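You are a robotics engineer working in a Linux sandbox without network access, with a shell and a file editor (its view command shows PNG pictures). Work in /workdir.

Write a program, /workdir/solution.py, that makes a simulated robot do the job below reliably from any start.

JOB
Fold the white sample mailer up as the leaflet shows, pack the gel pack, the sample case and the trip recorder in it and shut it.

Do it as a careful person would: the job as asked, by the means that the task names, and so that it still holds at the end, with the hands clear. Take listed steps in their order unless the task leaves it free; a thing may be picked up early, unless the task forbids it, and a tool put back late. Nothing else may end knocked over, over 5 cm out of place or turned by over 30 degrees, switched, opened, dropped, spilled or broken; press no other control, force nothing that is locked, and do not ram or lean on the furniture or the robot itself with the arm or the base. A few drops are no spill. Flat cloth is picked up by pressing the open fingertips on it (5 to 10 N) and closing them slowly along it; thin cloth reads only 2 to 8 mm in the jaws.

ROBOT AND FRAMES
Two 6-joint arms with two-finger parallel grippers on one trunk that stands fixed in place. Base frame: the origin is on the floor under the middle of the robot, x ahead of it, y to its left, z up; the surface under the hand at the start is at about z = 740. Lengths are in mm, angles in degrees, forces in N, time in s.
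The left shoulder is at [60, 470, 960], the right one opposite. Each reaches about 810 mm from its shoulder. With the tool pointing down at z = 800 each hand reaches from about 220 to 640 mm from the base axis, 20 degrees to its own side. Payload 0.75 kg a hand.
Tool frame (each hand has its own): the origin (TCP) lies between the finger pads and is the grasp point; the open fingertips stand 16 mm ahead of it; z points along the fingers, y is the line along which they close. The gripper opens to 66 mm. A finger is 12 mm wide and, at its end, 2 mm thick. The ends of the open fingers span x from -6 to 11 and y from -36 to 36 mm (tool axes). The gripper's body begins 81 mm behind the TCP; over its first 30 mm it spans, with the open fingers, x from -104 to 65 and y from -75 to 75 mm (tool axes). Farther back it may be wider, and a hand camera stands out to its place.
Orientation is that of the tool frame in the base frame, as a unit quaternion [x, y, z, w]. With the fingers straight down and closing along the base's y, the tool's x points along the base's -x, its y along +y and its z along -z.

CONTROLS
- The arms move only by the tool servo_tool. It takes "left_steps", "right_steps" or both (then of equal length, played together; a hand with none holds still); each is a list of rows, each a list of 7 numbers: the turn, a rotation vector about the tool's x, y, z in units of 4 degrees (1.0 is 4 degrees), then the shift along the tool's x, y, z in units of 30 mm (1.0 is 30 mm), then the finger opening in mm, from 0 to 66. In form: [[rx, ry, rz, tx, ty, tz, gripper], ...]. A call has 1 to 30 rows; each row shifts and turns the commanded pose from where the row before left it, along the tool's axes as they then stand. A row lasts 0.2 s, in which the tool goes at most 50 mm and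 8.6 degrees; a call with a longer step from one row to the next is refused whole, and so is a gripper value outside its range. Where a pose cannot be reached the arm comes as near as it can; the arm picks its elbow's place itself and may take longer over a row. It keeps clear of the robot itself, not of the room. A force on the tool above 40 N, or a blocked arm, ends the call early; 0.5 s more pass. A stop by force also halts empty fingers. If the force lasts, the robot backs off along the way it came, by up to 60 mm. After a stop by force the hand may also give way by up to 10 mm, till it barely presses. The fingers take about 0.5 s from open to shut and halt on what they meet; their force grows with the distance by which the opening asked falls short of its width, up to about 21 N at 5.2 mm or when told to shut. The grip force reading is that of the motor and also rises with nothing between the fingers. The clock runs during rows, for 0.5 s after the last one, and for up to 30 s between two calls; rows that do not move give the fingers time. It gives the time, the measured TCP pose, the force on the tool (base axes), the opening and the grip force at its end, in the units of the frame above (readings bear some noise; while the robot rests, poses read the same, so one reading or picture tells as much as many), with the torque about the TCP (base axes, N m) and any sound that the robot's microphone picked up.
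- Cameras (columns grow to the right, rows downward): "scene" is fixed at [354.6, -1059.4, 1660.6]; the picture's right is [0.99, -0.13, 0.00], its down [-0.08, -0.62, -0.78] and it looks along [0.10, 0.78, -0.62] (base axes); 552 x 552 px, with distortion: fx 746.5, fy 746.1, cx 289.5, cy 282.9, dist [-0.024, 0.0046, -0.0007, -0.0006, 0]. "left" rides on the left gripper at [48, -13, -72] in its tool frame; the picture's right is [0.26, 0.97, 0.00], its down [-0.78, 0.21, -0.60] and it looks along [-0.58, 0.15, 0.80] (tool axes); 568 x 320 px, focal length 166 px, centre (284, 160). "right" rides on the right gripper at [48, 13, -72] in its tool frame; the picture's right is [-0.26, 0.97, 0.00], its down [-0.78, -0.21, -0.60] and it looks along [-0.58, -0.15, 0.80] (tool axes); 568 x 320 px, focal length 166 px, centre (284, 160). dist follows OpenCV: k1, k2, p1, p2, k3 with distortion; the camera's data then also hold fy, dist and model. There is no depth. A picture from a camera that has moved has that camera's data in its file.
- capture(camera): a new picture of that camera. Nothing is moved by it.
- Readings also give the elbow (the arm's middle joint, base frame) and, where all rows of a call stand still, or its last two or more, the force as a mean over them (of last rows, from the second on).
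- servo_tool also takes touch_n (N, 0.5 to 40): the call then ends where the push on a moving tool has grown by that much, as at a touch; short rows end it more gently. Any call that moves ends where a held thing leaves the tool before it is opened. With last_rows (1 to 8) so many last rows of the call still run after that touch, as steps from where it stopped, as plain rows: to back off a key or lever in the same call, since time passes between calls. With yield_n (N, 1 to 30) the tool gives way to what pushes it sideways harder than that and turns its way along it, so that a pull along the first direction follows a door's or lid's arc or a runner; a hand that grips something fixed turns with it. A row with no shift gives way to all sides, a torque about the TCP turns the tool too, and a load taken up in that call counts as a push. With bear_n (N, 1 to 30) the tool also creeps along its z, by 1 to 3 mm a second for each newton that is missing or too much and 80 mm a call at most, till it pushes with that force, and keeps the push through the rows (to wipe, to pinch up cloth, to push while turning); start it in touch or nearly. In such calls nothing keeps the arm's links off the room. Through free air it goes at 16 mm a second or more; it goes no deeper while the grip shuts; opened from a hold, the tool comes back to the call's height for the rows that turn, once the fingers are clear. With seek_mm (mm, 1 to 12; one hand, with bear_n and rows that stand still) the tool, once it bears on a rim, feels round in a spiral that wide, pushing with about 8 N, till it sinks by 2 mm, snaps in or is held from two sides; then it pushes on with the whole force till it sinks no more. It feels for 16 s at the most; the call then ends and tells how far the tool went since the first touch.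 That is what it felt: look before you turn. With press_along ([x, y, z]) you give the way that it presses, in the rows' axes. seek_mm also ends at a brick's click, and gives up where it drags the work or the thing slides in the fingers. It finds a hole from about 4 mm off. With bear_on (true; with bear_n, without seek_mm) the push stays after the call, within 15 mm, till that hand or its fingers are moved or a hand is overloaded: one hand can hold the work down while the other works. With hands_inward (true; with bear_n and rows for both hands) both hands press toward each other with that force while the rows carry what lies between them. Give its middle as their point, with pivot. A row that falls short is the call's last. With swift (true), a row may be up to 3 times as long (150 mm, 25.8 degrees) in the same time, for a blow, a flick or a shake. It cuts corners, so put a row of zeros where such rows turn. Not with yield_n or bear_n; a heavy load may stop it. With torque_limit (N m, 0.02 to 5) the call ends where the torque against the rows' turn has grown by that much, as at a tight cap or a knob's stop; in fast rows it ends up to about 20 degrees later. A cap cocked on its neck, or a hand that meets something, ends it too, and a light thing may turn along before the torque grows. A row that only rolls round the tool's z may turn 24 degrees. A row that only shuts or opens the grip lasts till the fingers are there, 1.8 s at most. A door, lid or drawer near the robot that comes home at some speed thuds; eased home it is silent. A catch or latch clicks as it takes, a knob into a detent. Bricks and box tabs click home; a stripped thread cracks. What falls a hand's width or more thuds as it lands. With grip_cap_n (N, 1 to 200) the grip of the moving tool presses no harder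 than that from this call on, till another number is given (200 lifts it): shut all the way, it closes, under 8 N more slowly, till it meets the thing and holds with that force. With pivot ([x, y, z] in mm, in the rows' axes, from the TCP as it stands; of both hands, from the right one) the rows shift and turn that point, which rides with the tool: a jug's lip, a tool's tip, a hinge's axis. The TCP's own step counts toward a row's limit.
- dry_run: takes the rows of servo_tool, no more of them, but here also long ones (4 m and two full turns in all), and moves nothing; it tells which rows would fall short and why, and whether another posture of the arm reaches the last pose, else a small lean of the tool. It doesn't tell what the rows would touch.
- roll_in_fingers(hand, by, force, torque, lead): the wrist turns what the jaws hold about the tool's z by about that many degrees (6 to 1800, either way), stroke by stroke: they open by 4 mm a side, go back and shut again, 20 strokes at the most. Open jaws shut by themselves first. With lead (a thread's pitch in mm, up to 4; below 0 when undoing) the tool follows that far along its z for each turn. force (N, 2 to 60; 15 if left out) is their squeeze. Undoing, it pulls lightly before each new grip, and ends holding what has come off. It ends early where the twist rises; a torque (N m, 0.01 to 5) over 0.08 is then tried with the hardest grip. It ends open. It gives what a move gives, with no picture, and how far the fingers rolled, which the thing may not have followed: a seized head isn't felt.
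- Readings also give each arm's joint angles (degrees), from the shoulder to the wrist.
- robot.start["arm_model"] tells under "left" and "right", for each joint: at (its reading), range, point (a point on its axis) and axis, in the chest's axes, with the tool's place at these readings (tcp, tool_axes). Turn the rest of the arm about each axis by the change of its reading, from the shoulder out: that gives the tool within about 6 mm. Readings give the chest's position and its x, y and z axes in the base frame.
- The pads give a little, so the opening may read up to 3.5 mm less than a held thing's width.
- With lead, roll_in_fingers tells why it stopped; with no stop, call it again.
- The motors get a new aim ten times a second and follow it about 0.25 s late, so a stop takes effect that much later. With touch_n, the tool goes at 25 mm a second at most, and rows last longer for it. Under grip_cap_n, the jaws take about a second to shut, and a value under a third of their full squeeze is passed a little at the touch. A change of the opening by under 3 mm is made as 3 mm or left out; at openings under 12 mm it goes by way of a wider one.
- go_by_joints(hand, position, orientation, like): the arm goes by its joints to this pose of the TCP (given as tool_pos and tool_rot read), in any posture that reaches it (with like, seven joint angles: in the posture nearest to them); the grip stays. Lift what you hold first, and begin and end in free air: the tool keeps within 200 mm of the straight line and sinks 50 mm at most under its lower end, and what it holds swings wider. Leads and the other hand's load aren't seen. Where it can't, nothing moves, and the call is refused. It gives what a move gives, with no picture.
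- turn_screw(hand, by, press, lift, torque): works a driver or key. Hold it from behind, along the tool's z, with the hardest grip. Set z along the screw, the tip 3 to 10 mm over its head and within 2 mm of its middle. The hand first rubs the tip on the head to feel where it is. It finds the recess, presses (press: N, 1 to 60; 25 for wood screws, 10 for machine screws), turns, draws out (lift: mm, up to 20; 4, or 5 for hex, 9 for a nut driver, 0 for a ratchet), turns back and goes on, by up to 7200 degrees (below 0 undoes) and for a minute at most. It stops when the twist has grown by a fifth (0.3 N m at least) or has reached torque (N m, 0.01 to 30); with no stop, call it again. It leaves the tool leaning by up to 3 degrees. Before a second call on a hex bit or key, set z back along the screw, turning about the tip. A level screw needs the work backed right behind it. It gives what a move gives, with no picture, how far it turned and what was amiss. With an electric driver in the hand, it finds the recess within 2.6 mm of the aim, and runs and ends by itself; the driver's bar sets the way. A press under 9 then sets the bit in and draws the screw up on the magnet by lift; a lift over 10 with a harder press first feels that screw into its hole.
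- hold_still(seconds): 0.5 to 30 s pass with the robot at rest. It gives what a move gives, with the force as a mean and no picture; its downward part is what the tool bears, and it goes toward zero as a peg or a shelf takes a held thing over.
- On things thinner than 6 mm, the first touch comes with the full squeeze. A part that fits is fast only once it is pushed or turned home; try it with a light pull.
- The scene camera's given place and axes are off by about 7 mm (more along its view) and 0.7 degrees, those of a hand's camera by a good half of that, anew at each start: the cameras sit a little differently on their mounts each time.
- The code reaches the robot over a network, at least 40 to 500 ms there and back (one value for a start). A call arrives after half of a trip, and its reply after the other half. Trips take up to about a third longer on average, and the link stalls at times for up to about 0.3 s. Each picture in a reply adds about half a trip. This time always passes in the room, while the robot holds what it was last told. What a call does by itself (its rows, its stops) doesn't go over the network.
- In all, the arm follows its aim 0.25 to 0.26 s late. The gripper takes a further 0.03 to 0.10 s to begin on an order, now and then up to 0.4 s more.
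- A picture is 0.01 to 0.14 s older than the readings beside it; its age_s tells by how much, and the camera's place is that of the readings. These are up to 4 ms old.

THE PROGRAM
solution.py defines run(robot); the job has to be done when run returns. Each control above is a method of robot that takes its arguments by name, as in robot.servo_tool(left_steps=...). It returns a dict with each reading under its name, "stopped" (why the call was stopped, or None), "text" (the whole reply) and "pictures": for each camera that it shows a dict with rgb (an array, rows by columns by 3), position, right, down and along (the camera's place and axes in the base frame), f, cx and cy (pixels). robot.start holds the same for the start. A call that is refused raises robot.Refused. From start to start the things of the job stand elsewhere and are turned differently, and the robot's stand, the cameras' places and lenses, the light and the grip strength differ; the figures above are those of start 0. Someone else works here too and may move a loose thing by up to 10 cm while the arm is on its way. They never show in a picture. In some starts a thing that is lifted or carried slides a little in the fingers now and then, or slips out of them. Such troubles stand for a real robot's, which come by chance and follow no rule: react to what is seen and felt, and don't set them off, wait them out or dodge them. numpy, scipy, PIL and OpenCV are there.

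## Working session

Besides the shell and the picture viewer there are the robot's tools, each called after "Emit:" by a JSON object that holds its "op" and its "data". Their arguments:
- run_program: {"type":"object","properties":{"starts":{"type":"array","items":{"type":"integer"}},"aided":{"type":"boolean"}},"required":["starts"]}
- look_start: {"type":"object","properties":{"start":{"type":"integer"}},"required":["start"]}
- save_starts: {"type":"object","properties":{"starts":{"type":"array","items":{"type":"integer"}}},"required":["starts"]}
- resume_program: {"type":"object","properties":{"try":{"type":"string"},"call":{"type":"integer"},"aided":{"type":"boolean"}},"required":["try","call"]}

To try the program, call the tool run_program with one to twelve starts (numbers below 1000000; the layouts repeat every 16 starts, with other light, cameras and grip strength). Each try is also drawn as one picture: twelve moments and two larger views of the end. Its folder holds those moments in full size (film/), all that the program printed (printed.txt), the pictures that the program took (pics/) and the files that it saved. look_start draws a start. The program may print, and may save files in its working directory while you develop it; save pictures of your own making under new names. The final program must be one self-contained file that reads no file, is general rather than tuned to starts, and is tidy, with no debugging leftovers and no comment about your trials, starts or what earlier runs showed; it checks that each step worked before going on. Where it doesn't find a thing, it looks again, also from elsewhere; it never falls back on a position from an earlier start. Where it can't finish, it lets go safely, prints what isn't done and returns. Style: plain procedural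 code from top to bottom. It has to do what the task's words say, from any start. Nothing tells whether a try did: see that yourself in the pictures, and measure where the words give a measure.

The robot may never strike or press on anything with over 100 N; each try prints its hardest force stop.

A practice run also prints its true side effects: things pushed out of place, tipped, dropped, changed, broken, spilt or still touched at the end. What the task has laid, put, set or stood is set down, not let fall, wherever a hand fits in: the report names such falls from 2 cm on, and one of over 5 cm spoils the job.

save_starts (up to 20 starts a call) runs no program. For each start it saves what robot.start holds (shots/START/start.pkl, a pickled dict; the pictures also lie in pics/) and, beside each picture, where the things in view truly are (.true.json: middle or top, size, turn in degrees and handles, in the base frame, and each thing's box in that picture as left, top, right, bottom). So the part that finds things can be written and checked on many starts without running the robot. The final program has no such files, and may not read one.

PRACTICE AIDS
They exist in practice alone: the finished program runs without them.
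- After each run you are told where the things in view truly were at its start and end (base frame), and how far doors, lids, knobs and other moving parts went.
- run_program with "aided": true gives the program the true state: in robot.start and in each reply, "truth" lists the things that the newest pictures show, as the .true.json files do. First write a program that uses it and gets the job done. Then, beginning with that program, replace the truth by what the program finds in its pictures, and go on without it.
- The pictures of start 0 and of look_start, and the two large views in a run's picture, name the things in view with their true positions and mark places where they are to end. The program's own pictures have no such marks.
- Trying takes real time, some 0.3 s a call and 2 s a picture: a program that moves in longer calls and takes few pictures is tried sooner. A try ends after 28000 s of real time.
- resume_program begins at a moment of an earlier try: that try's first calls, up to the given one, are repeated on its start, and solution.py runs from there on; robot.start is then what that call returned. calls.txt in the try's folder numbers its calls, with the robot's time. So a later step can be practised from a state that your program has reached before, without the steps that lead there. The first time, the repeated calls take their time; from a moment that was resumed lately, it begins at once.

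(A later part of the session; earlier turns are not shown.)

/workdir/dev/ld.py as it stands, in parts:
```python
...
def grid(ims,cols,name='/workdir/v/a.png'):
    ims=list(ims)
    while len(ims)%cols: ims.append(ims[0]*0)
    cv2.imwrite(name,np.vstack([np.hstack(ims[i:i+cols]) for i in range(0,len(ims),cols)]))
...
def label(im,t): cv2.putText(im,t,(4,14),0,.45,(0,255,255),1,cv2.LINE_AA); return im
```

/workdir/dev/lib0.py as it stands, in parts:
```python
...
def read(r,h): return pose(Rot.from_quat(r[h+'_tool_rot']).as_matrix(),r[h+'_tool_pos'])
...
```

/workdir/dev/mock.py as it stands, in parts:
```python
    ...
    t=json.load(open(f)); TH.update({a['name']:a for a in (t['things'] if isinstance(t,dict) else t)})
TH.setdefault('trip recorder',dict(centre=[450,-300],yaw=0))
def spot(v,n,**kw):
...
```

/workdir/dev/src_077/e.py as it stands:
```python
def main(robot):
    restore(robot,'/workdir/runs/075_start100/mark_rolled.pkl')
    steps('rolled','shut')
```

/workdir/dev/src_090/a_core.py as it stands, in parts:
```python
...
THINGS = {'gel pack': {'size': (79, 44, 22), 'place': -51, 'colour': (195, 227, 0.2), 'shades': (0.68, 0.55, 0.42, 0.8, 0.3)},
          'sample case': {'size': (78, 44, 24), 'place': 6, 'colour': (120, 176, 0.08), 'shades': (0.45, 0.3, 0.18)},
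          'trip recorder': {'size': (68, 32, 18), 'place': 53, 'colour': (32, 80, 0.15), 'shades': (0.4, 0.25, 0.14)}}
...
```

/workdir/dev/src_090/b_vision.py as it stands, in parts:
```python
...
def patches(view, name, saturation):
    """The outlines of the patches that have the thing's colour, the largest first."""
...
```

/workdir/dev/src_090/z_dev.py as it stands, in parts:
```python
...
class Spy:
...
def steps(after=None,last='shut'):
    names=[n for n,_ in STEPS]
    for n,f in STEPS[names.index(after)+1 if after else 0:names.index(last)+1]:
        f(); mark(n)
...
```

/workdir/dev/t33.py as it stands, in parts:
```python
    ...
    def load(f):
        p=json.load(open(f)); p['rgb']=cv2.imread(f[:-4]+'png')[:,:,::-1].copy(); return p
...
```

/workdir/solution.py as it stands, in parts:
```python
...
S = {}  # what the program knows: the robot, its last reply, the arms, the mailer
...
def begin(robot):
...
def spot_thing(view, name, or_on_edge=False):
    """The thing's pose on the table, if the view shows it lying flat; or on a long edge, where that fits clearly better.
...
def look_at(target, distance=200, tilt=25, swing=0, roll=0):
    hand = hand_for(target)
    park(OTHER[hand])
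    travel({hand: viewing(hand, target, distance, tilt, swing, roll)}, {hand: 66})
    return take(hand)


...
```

```bash
cd /workdir && ls runs/090_start159/pics | grep png | tr '\n' ' '; echo; cat dev/t54.py; cat dev/ld.py; cat dev/t55.py
```

```text
000_left.png 000_right.png 000_scene.png 004_left.png 007_left.png 009_left.png 012_left.png 016_right.png 019_right.png 021_right.png 024_right.png 027_scene.png 029_left.png 033_right.png 036_right.png 044_right.png 047_right.png 054_right.png 062_right.png 066_left.png 068_left.png 075_left.png 083_left.png 087_right.png 089_right.png 096_right.png 103_right.png 106_right.png 108_right.png 110_right.png 114_right.png 118_right.png 120_right.png 122_right.png 126_left.png 128_left.png 132_left.png 136_left.png 138_left.png 140_left.png 142_scene.png 144_left.png 146_left.png 150_right.png 154_left.png 160_right.png 165_left.png 168_right.png 172_left.png 175_right.png 179_left.png 182_right.png 185_left.png 189_right.png 191_scene.png 193_left.png 195_left.png 198_right.png 203_left.png 209_right.png 213_left.png 216_right.png 220_left.png 223_right.png 226_left.png 230_right.png 233_left.png 236_right.png 
exec(open('/workdir/dev/ld.py').read())
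import json
from PIL import Image
d='/workdir/runs/082_start153/pics/'
for f in ['028_scene','034_right','037_right','046_right','054_right','079_right','087_right','095_right','097_right','100_right']:
    j=json.load(open(d+f+'.json')); rgb=np.array(Image.open(d+f+'.png').convert('RGB'))
    v=dict(j,rgb=rgb); loops=patches(v,'sample case',0.3)
    C=given_pose(v)
    out=[]
    for l in loops[:1]:
        ray=C[:3,:3]@[*(l.mean(0)-[v['cx'],v['cy']])/v['f'],1]
        out.append([(C[:3,3]+ray*(740+h-C[2,3])/ray[2]).round() for h in (14,22)])
    print(f,j.get('time_s'),C[:3,3],out)
for f in ('a_core','b_vision','c_steps','z_dev'): exec(compile(open(f'/workdir/src/{f}.py').read(),f,'exec'))
def fresh(k):
    class R: start=pickle.load(open(f'/workdir/shots/{k%16}/start.pkl','rb'))
    begin(R); return R.start
def rundir(n,k=None): return sorted(glob.glob('/workdir/runs/%03d_start%s'%(n,'*' if k is None else k)))[0]
def logof(n,k=None): return pickle.load(open(rundir(n,k)+'/log.pkl','rb'))
def enter(l):
    import copy
    S.update(copy.deepcopy(l['S'])); S['reply']=l['r']; return view_of(l['cam'],l['pic'])
def grid(ims,cols,name='/workdir/v/a.png'):
    ims=list(ims)
    while len(ims)%cols: ims.append(ims[0]*0)
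    cv2.imwrite(name,np.vstack([np.hstack(ims[i:i+cols]) for i in range(0,len(ims),cols)]))
def bright(v,sc=1):
    im=(255*(v['rgb'][:,:,::-1]/255.)**0.8).astype(np.uint8)
    return cv2.resize(im,None,fx=sc,fy=sc,interpolation=cv2.INTER_CUBIC)
def overlay(v,sc=1,x=None,crop=None):
    x=S['x'] if x is None else x; im=bright(v,sc)
    mis,_=match_edges(v,x,2,~family([])); shown,good,px=v['dbg']; r=np.full(len(px),9.); 
    if good.any(): r[good]=abs(mis(x))
    for u,s,e in zip(px,shown,r):
        if s: cv2.circle(im,tuple(int(a) for a in ((u+.5)*sc-.5)*4),int(2+1*sc),(0,200,0) if e<.8 else (0,0,255),-1,cv2.LINE_AA,2)
    return im
def label(im,t): cv2.putText(im,t,(4,14),0,.45,(0,255,255),1,cv2.LINE_AA); return im
exec(open('/workdir/dev/ld.py').read())
import sys
from multiprocessing import Pool
def job(d):
    out=[]
    L=pickle.load(open(d+'/log.pkl','rb'))
    for l in L:
        if not any(k in l['tag'] for k in('look_at','pick','pack','clear_table','find_thing')): continue
        v=enter(l)
        for name in THINGS:
            t={t['name']:t for t in l['truth'] or []}.get(name)
            P=_spot(v,name)
            out.append((d[-12:],l['n'],l['tag'],name,None if P is None else ('edge' if P[2,2]<.5 else 'flat'),*v['both'],t and t['tilt'], t and P is not None and np.linalg.norm(apply(P,corners_of(name).mean(0))[:2]-t['centre'][:2])))
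    return out
if __name__=='__main__':
    ds=[d for n in (79,) for d in sorted(glob.glob('/workdir/runs/%03d_start*'%n))]
    with Pool(os.cpu_count()) as p: R=sum(p.map(job,ds),[])
    print(len(R),'views;',sum(r[4]=='flat' for r in R),'flat',sum(r[4]=='edge' for r in R),'edge')
    for r in R:
        if r[4]=='edge' or r[6]>r[5]+0.05 and r[6]>0.7: print(*['%.2f'%a if isinstance(a,float) else a for a in r])
```

```bash
cd /workdir && cat > dev/t60.py <<'EOF'
exec(open('/workdir/dev/ld.py').read())
d='/workdir/runs/090_start159/pics/'
fs=['110_right','114_right','118_right','120_right','122_right','150_right']
ims=[label(cv2.imread(d+f+'.png'),f) for f in fs]
grid(ims,2)
EOF
python3 dev/t60.py; grep -n "" runs/090_start159/calls.txt | sed -n 85,130p | cut -c1-160
```

```text
85:85 189.7 s capture
86:86 191.9 s servo_tool
87:87 192.0 s capture
88:88 198.7 s servo_tool
89:89 199.7 s servo_tool
90:90 199.8 s capture
91:91 206.5 s servo_tool
92:92 213.1 s servo_tool
93:93 213.2 s capture
94:94 219.7 s servo_tool
95:95 219.7 s capture
96:96 222.6 s servo_tool
97:97 222.7 s capture
98:98 227.5 s servo_tool
99:99 232.3 s servo_tool
100:100 232.4 s capture
101:101 235.2 s servo_tool
102:102 235.3 s capture
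103:103 242.1 s servo_tool
104:104 243.0 s servo_tool
105:105 243.2 s capture
106:106 249.9 s servo_tool
107:107 256.5 s servo_tool
108:108 256.5 s capture
109:109 263.1 s servo_tool
110:110 263.1 s capture
111:111 266.1 s servo_tool
112:112 266.2 s capture
113:113 269.8 s servo_tool
114:114 269.9 s capture
115:115 274.6 s servo_tool
116:116 274.7 s capture
117:117 276.2 s servo_tool
118:118 276.3 s capture
119:119 280.5 s servo_tool
120:120 284.5 s servo_tool
121:121 284.6 s capture
122:122 288.8 s servo_tool
123:123 295.5 s servo_tool
124:124 299.0 s servo_tool
125:125 299.1 s capture
126:126 305.9 s servo_tool
127:127 309.5 s servo_tool
128:128 316.2 s servo_tool
129:129 319.8 s servo_tool
130:130 319.9 s capture
```

View /workdir/v/a.png

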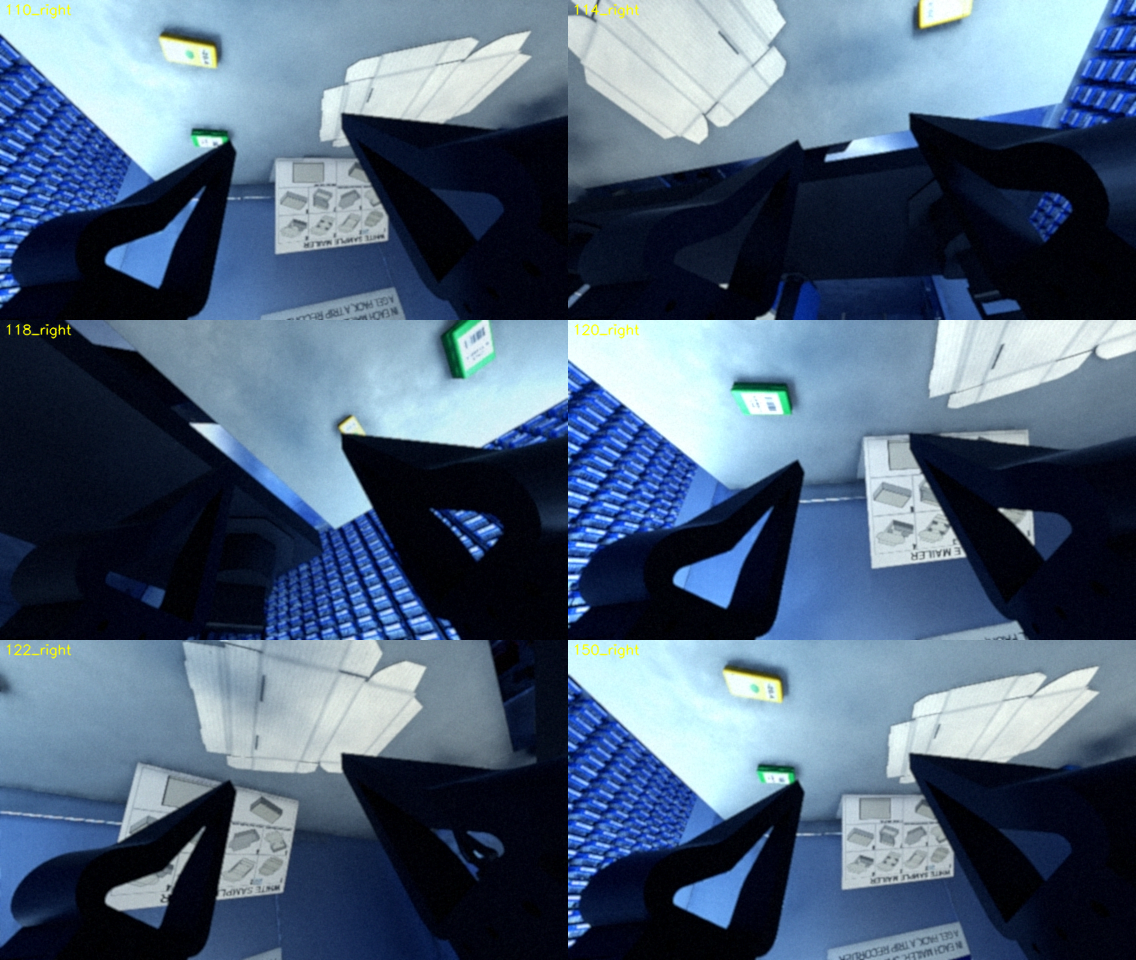

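```bash
cd /workdir && cat > dev/t60.py <<'EOF'
exec(open('/workdir/dev/ld.py').read())
import json
from PIL import Image
d='/workdir/runs/090_start159/pics/'
fs=['087_right','089_right','096_right','103_right','106_right','108_right','110_right','150_right']
ims=[]
for f in fs:
    j=json.load(open(d+f+'.json')); rgb=np.array(Image.open(d+f+'.png').convert('RGB'))
    v=dict(j,rgb=rgb)
    im=rgb[:,:,::-1].copy()
    for s,c in zip(THINGS['trip recorder']['shades'],((0,0,255),(255,0,255),(0,0,0))):
        loops=patches(v,'trip recorder',s)
        print(f,s,[(len(l),l.mean(0).round()) for l in loops[:6]])
        cv2.drawContours(im,[l[:,None] for l in loops],-1,c,1)
    ims.append(label(im,f))
grid(ims,2)
print(j)
EOF
python3 dev/t60.py
```

```text
087_right 0.4 [(163, array([291.,  75.]))]
087_right 0.25 [(173, array([291.,  76.]))]
087_right 0.14 [(132, array([288.,  77.]))]
089_right 0.4 [(278, array([284., 106.]))]
089_right 0.25 [(219, array([282.,  99.]))]
089_right 0.14 [(220, array([282.,  99.]))]
096_right 0.4 [(342, array([287., 132.]))]
096_right 0.25 [(353, array([286., 133.]))]
096_right 0.14 [(353, array([287., 133.]))]
103_right 0.4 [(148, array([286.,  79.]))]
103_right 0.25 [(152, array([286.,  80.]))]
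103_right 0.14 [(152, array([286.,  80.]))]
106_right 0.4 [(128, array([280.,  77.]))]
106_right 0.25 [(110, array([281.,  78.]))]
106_right 0.14 [(111, array([281.,  78.]))]
108_right 0.4 [(69, array([262.,  91.])), (34, array([254., 100.])), (18, array([266., 100.]))]
108_right 0.25 [(109, array([264.,  97.]))]
108_right 0.14 [(108, array([264.,  97.]))]
110_right 0.4 [(140, array([194.,  44.]))]
110_right 0.25 [(148, array([194.,  45.]))]
110_right 0.14 [(180, array([194.,  48.]))]
150_right 0.4 [(149, array([191.,  38.]))]
150_right 0.25 [(154, array([190.,  39.]))]
150_right 0.14 [(187, array([191.,  41.]))]
{'position': [234.1, -369.9, 1012.8], 'right': [-0.2424, 0.9682, 0.0621], 'down': [0.4726, 0.0619, 0.8791], 'along': [0.8473, 0.2425, -0.4725], 'f': 165.7, 'cx': 284.0, 'cy': 160.0, 'age_s': 0.039}
```

View /workdir/v/a.png

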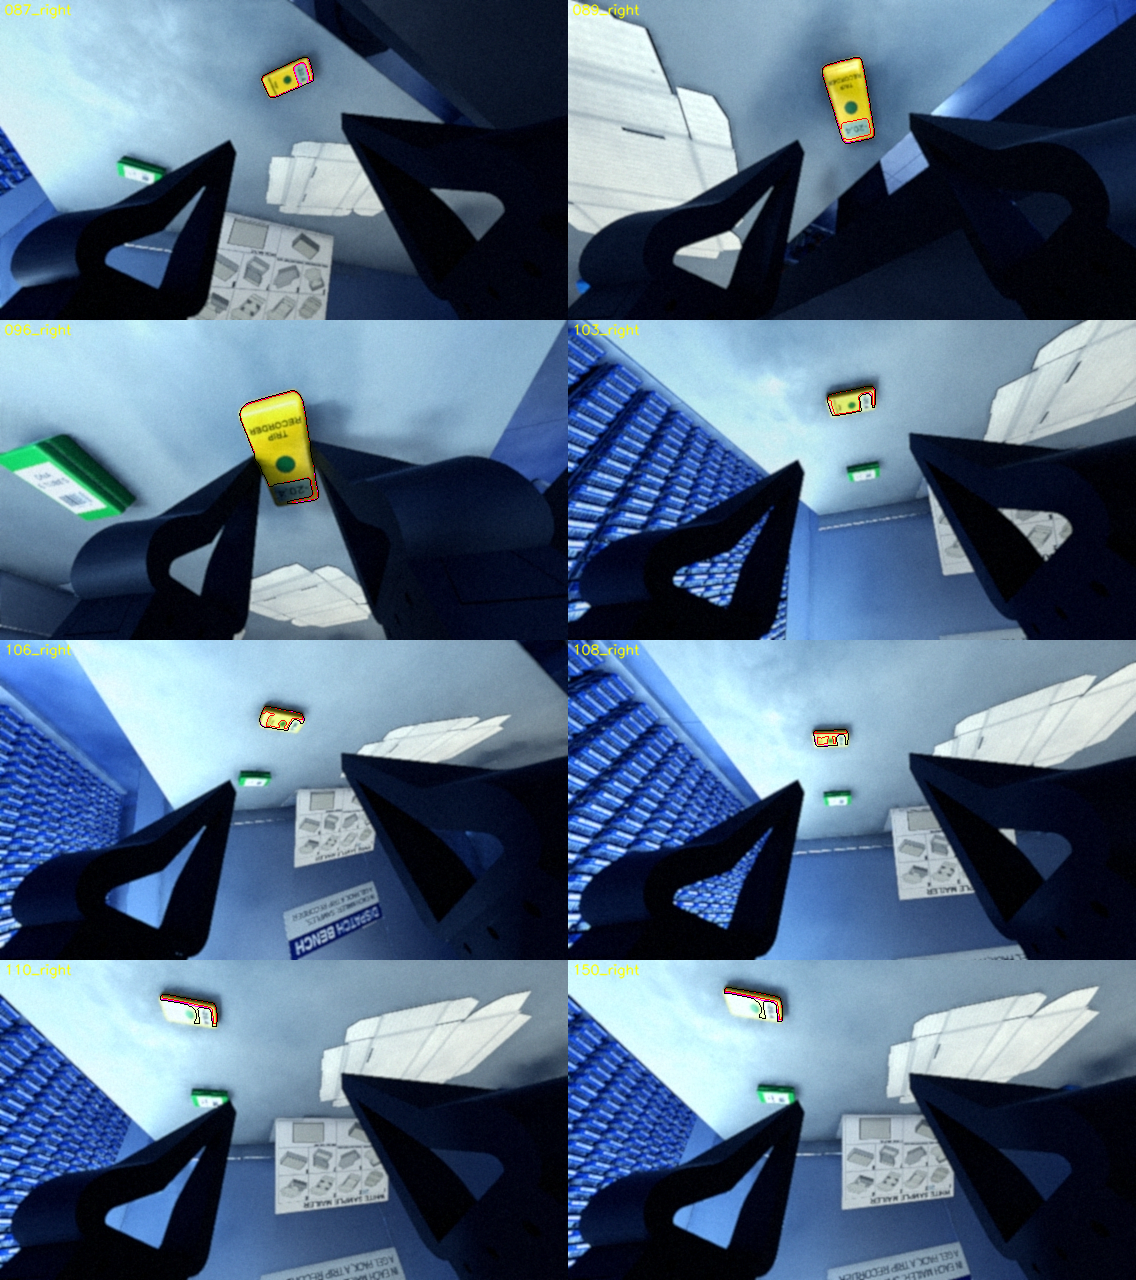

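```bash
cd /workdir && cat src/z_dev.py; cat > dev/t61.py <<'EOF'
exec(open('/workdir/dev/ld.py').read())
import json
from PIL import Image
d='/workdir/runs/090_start159/pics/'
fs=['103_right','106_right','108_right','110_right','144_left','142_scene']
ims=[]
for f in ['103_right','106_right','108_right','110_right']:
    j=json.load(open(d+f+'.json')); rgb=np.array(Image.open(d+f+'.png').convert('RGB'))
    v=dict(j,rgb=rgb)
    c=patches(v,'trip recorder',0.14)[0].mean(0).astype(int)
    im=cv2.resize(rgb[c[1]-30:c[1]+30,c[0]-45:c[0]+45,::-1],None,fx=6,fy=6,interpolation=cv2.INTER_NEAREST)
    for s,col in zip(THINGS['trip recorder']['shades'][2:],((0,0,255),)):
        loops=patches(v,'trip recorder',s)
        cv2.drawContours(im,[((l-[c[0]-45,c[1]-30])*6+3)[:,None] for l in loops],-1,col,1)
    ims.append(label(im,f))
grid(ims,2)
EOF
python3 dev/t61.py
```

```text
# ---- dev only
import pickle, time, glob, os
np.set_printoptions(precision=1,suppress=True,linewidth=200)
LOG=[]; LAST={}; DBG=[]; TRUE={}; MOCK=False; CHEAT=False
def dbg(*a): DBG.append(' '.join(str(b) for b in a))
def say(*a): dbg(*a); print(*a)
class Spy:
    def __init__(s,robot,n=0): s.r=robot; s.n=n; s.start=robot.start; s.Refused=robot.Refused; s.tag=''; s.note(robot.start)
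    def note(s,r):
        for t in r.get('truth') or []: TRUE[t['name']]=dict(t,n=s.n)
        if r.get('truth'): TRUE['_']=r['truth']
    def __getattr__(s,k):
        f=getattr(s.r,k)
        def g(**kw):
            s.n+=1; r=f(**kw); s.note(r)
            if r.get('stopped'): say(s.n,'STOP',r['stopped'][:90],who())
            odd=[x for x in (r.get('text') or '').split('\n') if x.strip() and x.split(':')[0] not in r and k!='capture']
            if odd and not r.get('stopped'): dbg(s.n,'TEXT',' / '.join(odd)[:300],who())
            if r.get('heard'): say(s.n,'HEARD',repr(r['heard']),who())
            if k=='capture':
                c=kw['camera']
                LOG.append(dict(cam=c,tag=who(),pic=r['pictures'][c],truth=r.get('truth'),angles=tangles(),B=trueB(),r={a:b for a,b in S['reply'].items() if a not in('pictures','truth')},n=s.n,S=state()))
            return r
        return g
def who():
    import inspect
    names=[f.function for f in inspect.stack(0)]
    return '<'.join([n for n in names[:names.index('main') if 'main' in names else None] if n not in('who','g','play','drive','follow','work','braced','take','<lambda>','dsurvey','steps')][:3])
def state():
    import copy
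    return copy.deepcopy({k:v for k,v in S.items() if k not in('robot','reply')})
def savelog(): pickle.dump(LOG,open('log.pkl','wb')); open('dbg.txt','w').write('\n'.join(DBG)+'\n')
def snap(c): return S['robot'].capture(camera=c)['pictures'][c]
def mark(name):
    pickle.dump((S['robot'].n,state(),dict(TRUE)),open('mark_%s.pkl'%name,'wb')); dbg('MARK',name,S['robot'].n,'t=%d'%S['reply']['time_s']); MARKS.append('%s:%d'%(name,S['robot'].n))
MARKS=[]
def restore(robot,path):
    n,st,*t=pickle.load(open(path,'rb')); S.update(things={},clicks=0,room=700); S.update(st); TRUE.update(*t); S.update(robot=Spy(robot,n),reply=robot.start); [S[h].setdefault('taken',None) for h in HANDS]
SHORT={'left side':'sL','right side':'sR','left front ear':'feL','right front ear':'feR','left back ear':'beL','right back ear':'beR','front wall':'front','wall top':'top','inner wall':'inner','back wall':'back','lid':'lid','left lid wing':'wL','right lid wing':'wR','lid flap':'flap'}
LONG={v:k.replace('lid wing','wing').replace('lid flap','flap') for k,v in SHORT.items()}
def tangles(): return {SHORT[n[20:]]:t['now'] for n,t in TRUE.items() if 'now' in t}
def tbox():
    t=TRUE.get('white sample mailer')
    return t and (t['centre'],t['yaw'],t['tilt'])
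def trueB():
    T={t['name'][20:]:t for t in TRUE.get('_',[]) if t['name'].startswith('white')}
    m=TRUE.get('white sample mailer')
    if m is None: return None
    a=np.radians(m['yaw']); B=pose(turn(EZ,m['yaw']),[*m['centre'][:2],740])
    piv={'back wall':(0,56.6),'front wall':(0,-56.6),'left side':(-91.5,0),'right side':(91.5,0)}; A=tangles()
    if abs(A.get('lid',9))+abs(A.get('back',9))<3: piv['lid flap']=(0,202.7); piv['lid']=(0,99.7);piv['left lid wing']=(-87,151.4);piv['right lid wing']=(87,151.4)
    A=[piv[k] for k in piv if k in T]; Bq=[T[k]['pivot'][:2] for k in piv if k in T]
    if len(A)>1:
        A=np.array(A,float);Bq=np.array(Bq,float); a0=A-A.mean(0); b0=Bq-Bq.mean(0)
        num=(a0[:,0]*b0[:,1]-a0[:,1]*b0[:,0]).sum()+8000*np.sin(a); den=(a0*b0).sum()+8000*np.cos(a); a=np.arctan2(num,den)
        B[:3,:3]=turn(EZ,np.degrees(a)); B[:2,3]=Bq.mean(0)-B[:2,:2]@A.mean(0)
    return B
def sh(h,on=(0,0,16),tag='',B=None):
    B=mailer() if B is None else B; r=S['reply']; I=inverse(B)
    on=np.array(on,float); f=lambda v:' '.join('%.1f'%a for a in v); t=tbox(); A=tangles()
    ch={k:v for k,v in A.items() if abs(v-LAST.get(k,0))>0.9}; LAST.update(ch)
    dbg(S['robot'].n,tag,h[0],'w',f(apply(I@aim(h),on)),'| at',f(apply(I,where(h,on))),'| F',' '.join('%d'%a for a in I[:3,:3]@np.array(r[h+'_wrist_force'])),'g%.1f'%r[h+'_grip_force'],'|',t and '%d %d %d t%d'%(*t[0][:2],t[1],t[2]),' '.join('%s=%.1f'%kv for kv in ch.items()))
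def cheat():
    B=trueB(); believe('mailer',[*B[:2,3],heading(B[:3,0])],[1,1,0.5])
    for k,v in tangles().items(): believe(LONG[k],v,2 if abs(v)>2 else .1)
def errors():
    B=trueB()
    if B is None: return 'est %s %s'%(S['x'][AT['mailer']],{k:round(angle_of(n)) for k,n in LONG.items() if abs(angle_of(n))>2})
    d=difference(B,mailer())
    return 'err %.1f %.1f %.1f '%(d[0],d[1],d[5])+' '.join('%s %d/%d'%(k,angle_of(LONG[k]),v) for k,v in tangles().items() if abs(angle_of(LONG[k])-v)>2.5)
_survey=survey; _locate=locate; _spot=spot_thing
def survey(hand,*panels,**kw):
    n=len(LOG)
    try: _survey(hand,*panels,**kw)
    finally:
        for l in LOG[n:]: l['panels']=panels
        dbg(S['robot'].n,'survey',hand[0],*panels,errors())
def locate(view,far=(),panels=(),least=0.3):
    ok=_locate(view,far,panels,least)
    if not ok or far or 'calibrate' in who(): dbg(S['robot'].n,'locate',view['camera'],far,ok,view['res'],errors())
    return ok
def spot_thing(view,name,**kw):
    P=_spot(view,name,**kw); t=TRUE.get(name)
    dbg(S['robot'].n,'spot',view['camera'],name,'q%.2f'%view["res"],"both %.2f %.2f"%tuple(view["both"]),None if P is None else (P[:2,3],round(heading(P[:3,0])),"EDGE"*bool(P[2,2]<.5)),t and (t['centre'],t['yaw']+90,t['tilt']))
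    return P
STEPS=[('cal',calibrate),('clear',clear_table),('sides',fold_sides),('ears',fold_ears),('rolled',fold_front),('open',lambda:attempt(raise_back,'left')),('flap',fold_wings_and_flap),
       ('gel',lambda:attempt(pack,'gel pack')),('sample',lambda:attempt(pack,'sample case')),('trip',lambda:attempt(pack,'trip recorder')),('shut',lambda:attempt(shut,'left'))]
full=run
def steps(after=None,last='shut'):
    names=[n for n,_ in STEPS]
    for n,f in STEPS[names.index(after)+1 if after else 0:names.index(last)+1]:
        f(); mark(n)
def run(robot):
    try: main(robot)
    except Exception as e:
        import traceback; say('EXC',repr(e),[(f.name,f.lineno) for f in traceback.extract_tb(e.__traceback__)][2:])
    finally: savelog(); print(*MARKS)
```

View /workdir/v/a.png

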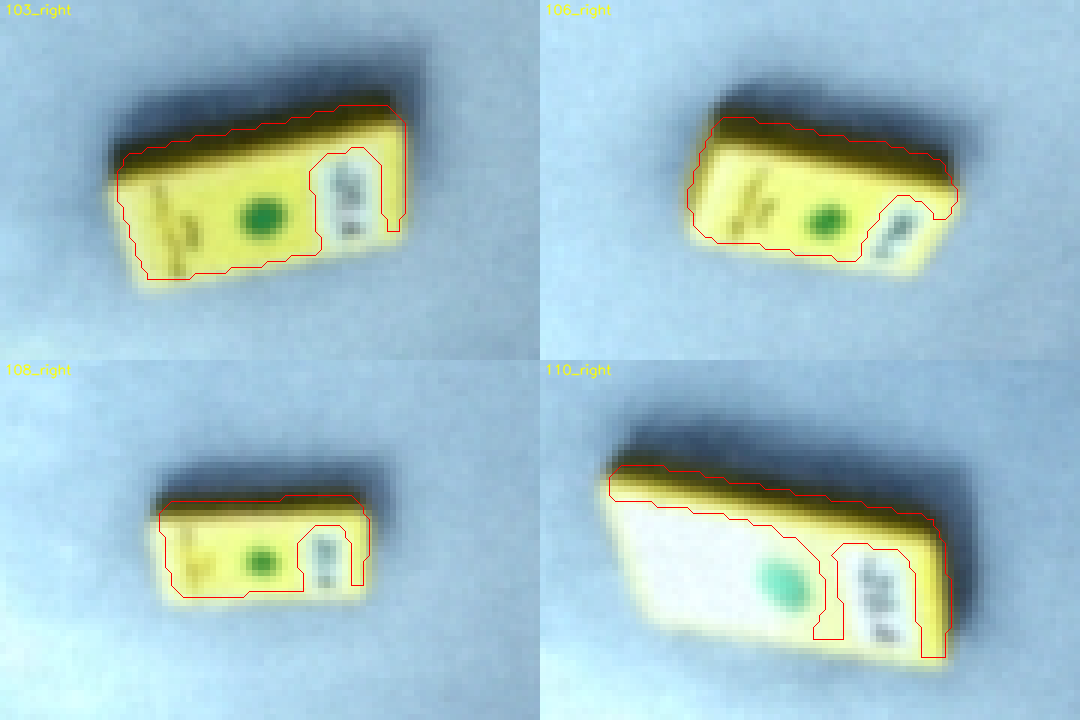

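```bash
cd /workdir && nproc && free -g | head -2 && for d in runs/*/; do [ -f $d/log.pkl ] && echo $d $(stat -c %s $d/log.pkl); done | awk '{split($1,a,"[/_]"); n[a[2]]++; s[a[2]]+=$2} END {for(k in n) print k, n[k], int(s[k]/1e6)}' | sort | tail -45 | tr '\n' ';'; cat mk.sh final.sh src/e.py
```

```text
2
               total        used        free      shared  buff/cache   available
Mem:               3           0           3           0           0           3
042 1 0;043 1 0;044 1 0;045 1 0;046 1 0;047 1 0;048 1 0;049 1 0;050 1 0;051 1 0;052 1 0;053 1 0;054 1 0;055 1 0;056 1 0;057 1 31;058 4 123;059 1 0;060 1 7;061 8 394;062 1 4;063 1 2;064 1 0;065 1 0;066 12 653;067 1 2;068 1 2;070 8 386;071 1 7;072 1 2;073 1 2;075 1 11;076 1 6;077 1 17;078 12 560;079 12 568;080 1 5;081 3 21;083 1 15;084 1 12;085 1 0;086 3 67;087 1 7;088 1 4;089 1 4;#!/bin/bash
cd /workdir; cat src/a_core.py src/b_vision.py src/c_steps.py src/z_dev.py src/e.py > solution.py; python3 -c "compile(open('solution.py').read(),'s','exec')"
#!/bin/bash
# builds the clean program from src (drops the dev-only lines)
cd /workdir; cat src/a_core.py src/b_vision.py src/c_steps.py | grep -v '#D$' > solution.py
python3 -c "compile(open('solution.py').read(),'s','exec')" && ! grep -nE 'dbg|\bsh\(|mark\(|TRUE|truth' solution.py
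def main(robot):
    full(Spy(robot))
```

```bash
cd /workdir && cat > src/e.py <<'EOF'
def main(robot):
    begin(Spy(robot)); steps(None,'clear')
    for name in THINGS:
        last=S['things'][name][:3,3]
        for look in ((last,190),(last,220,40,-30),(last,110,5),(last,130,10,0,90)):
            spot_thing(look_at(*look),name)
EOF
./mk.sh && md5sum solution.py
```

```text
3113dfdb4d8790d80664c76aee1d4ea8  solution.py
```

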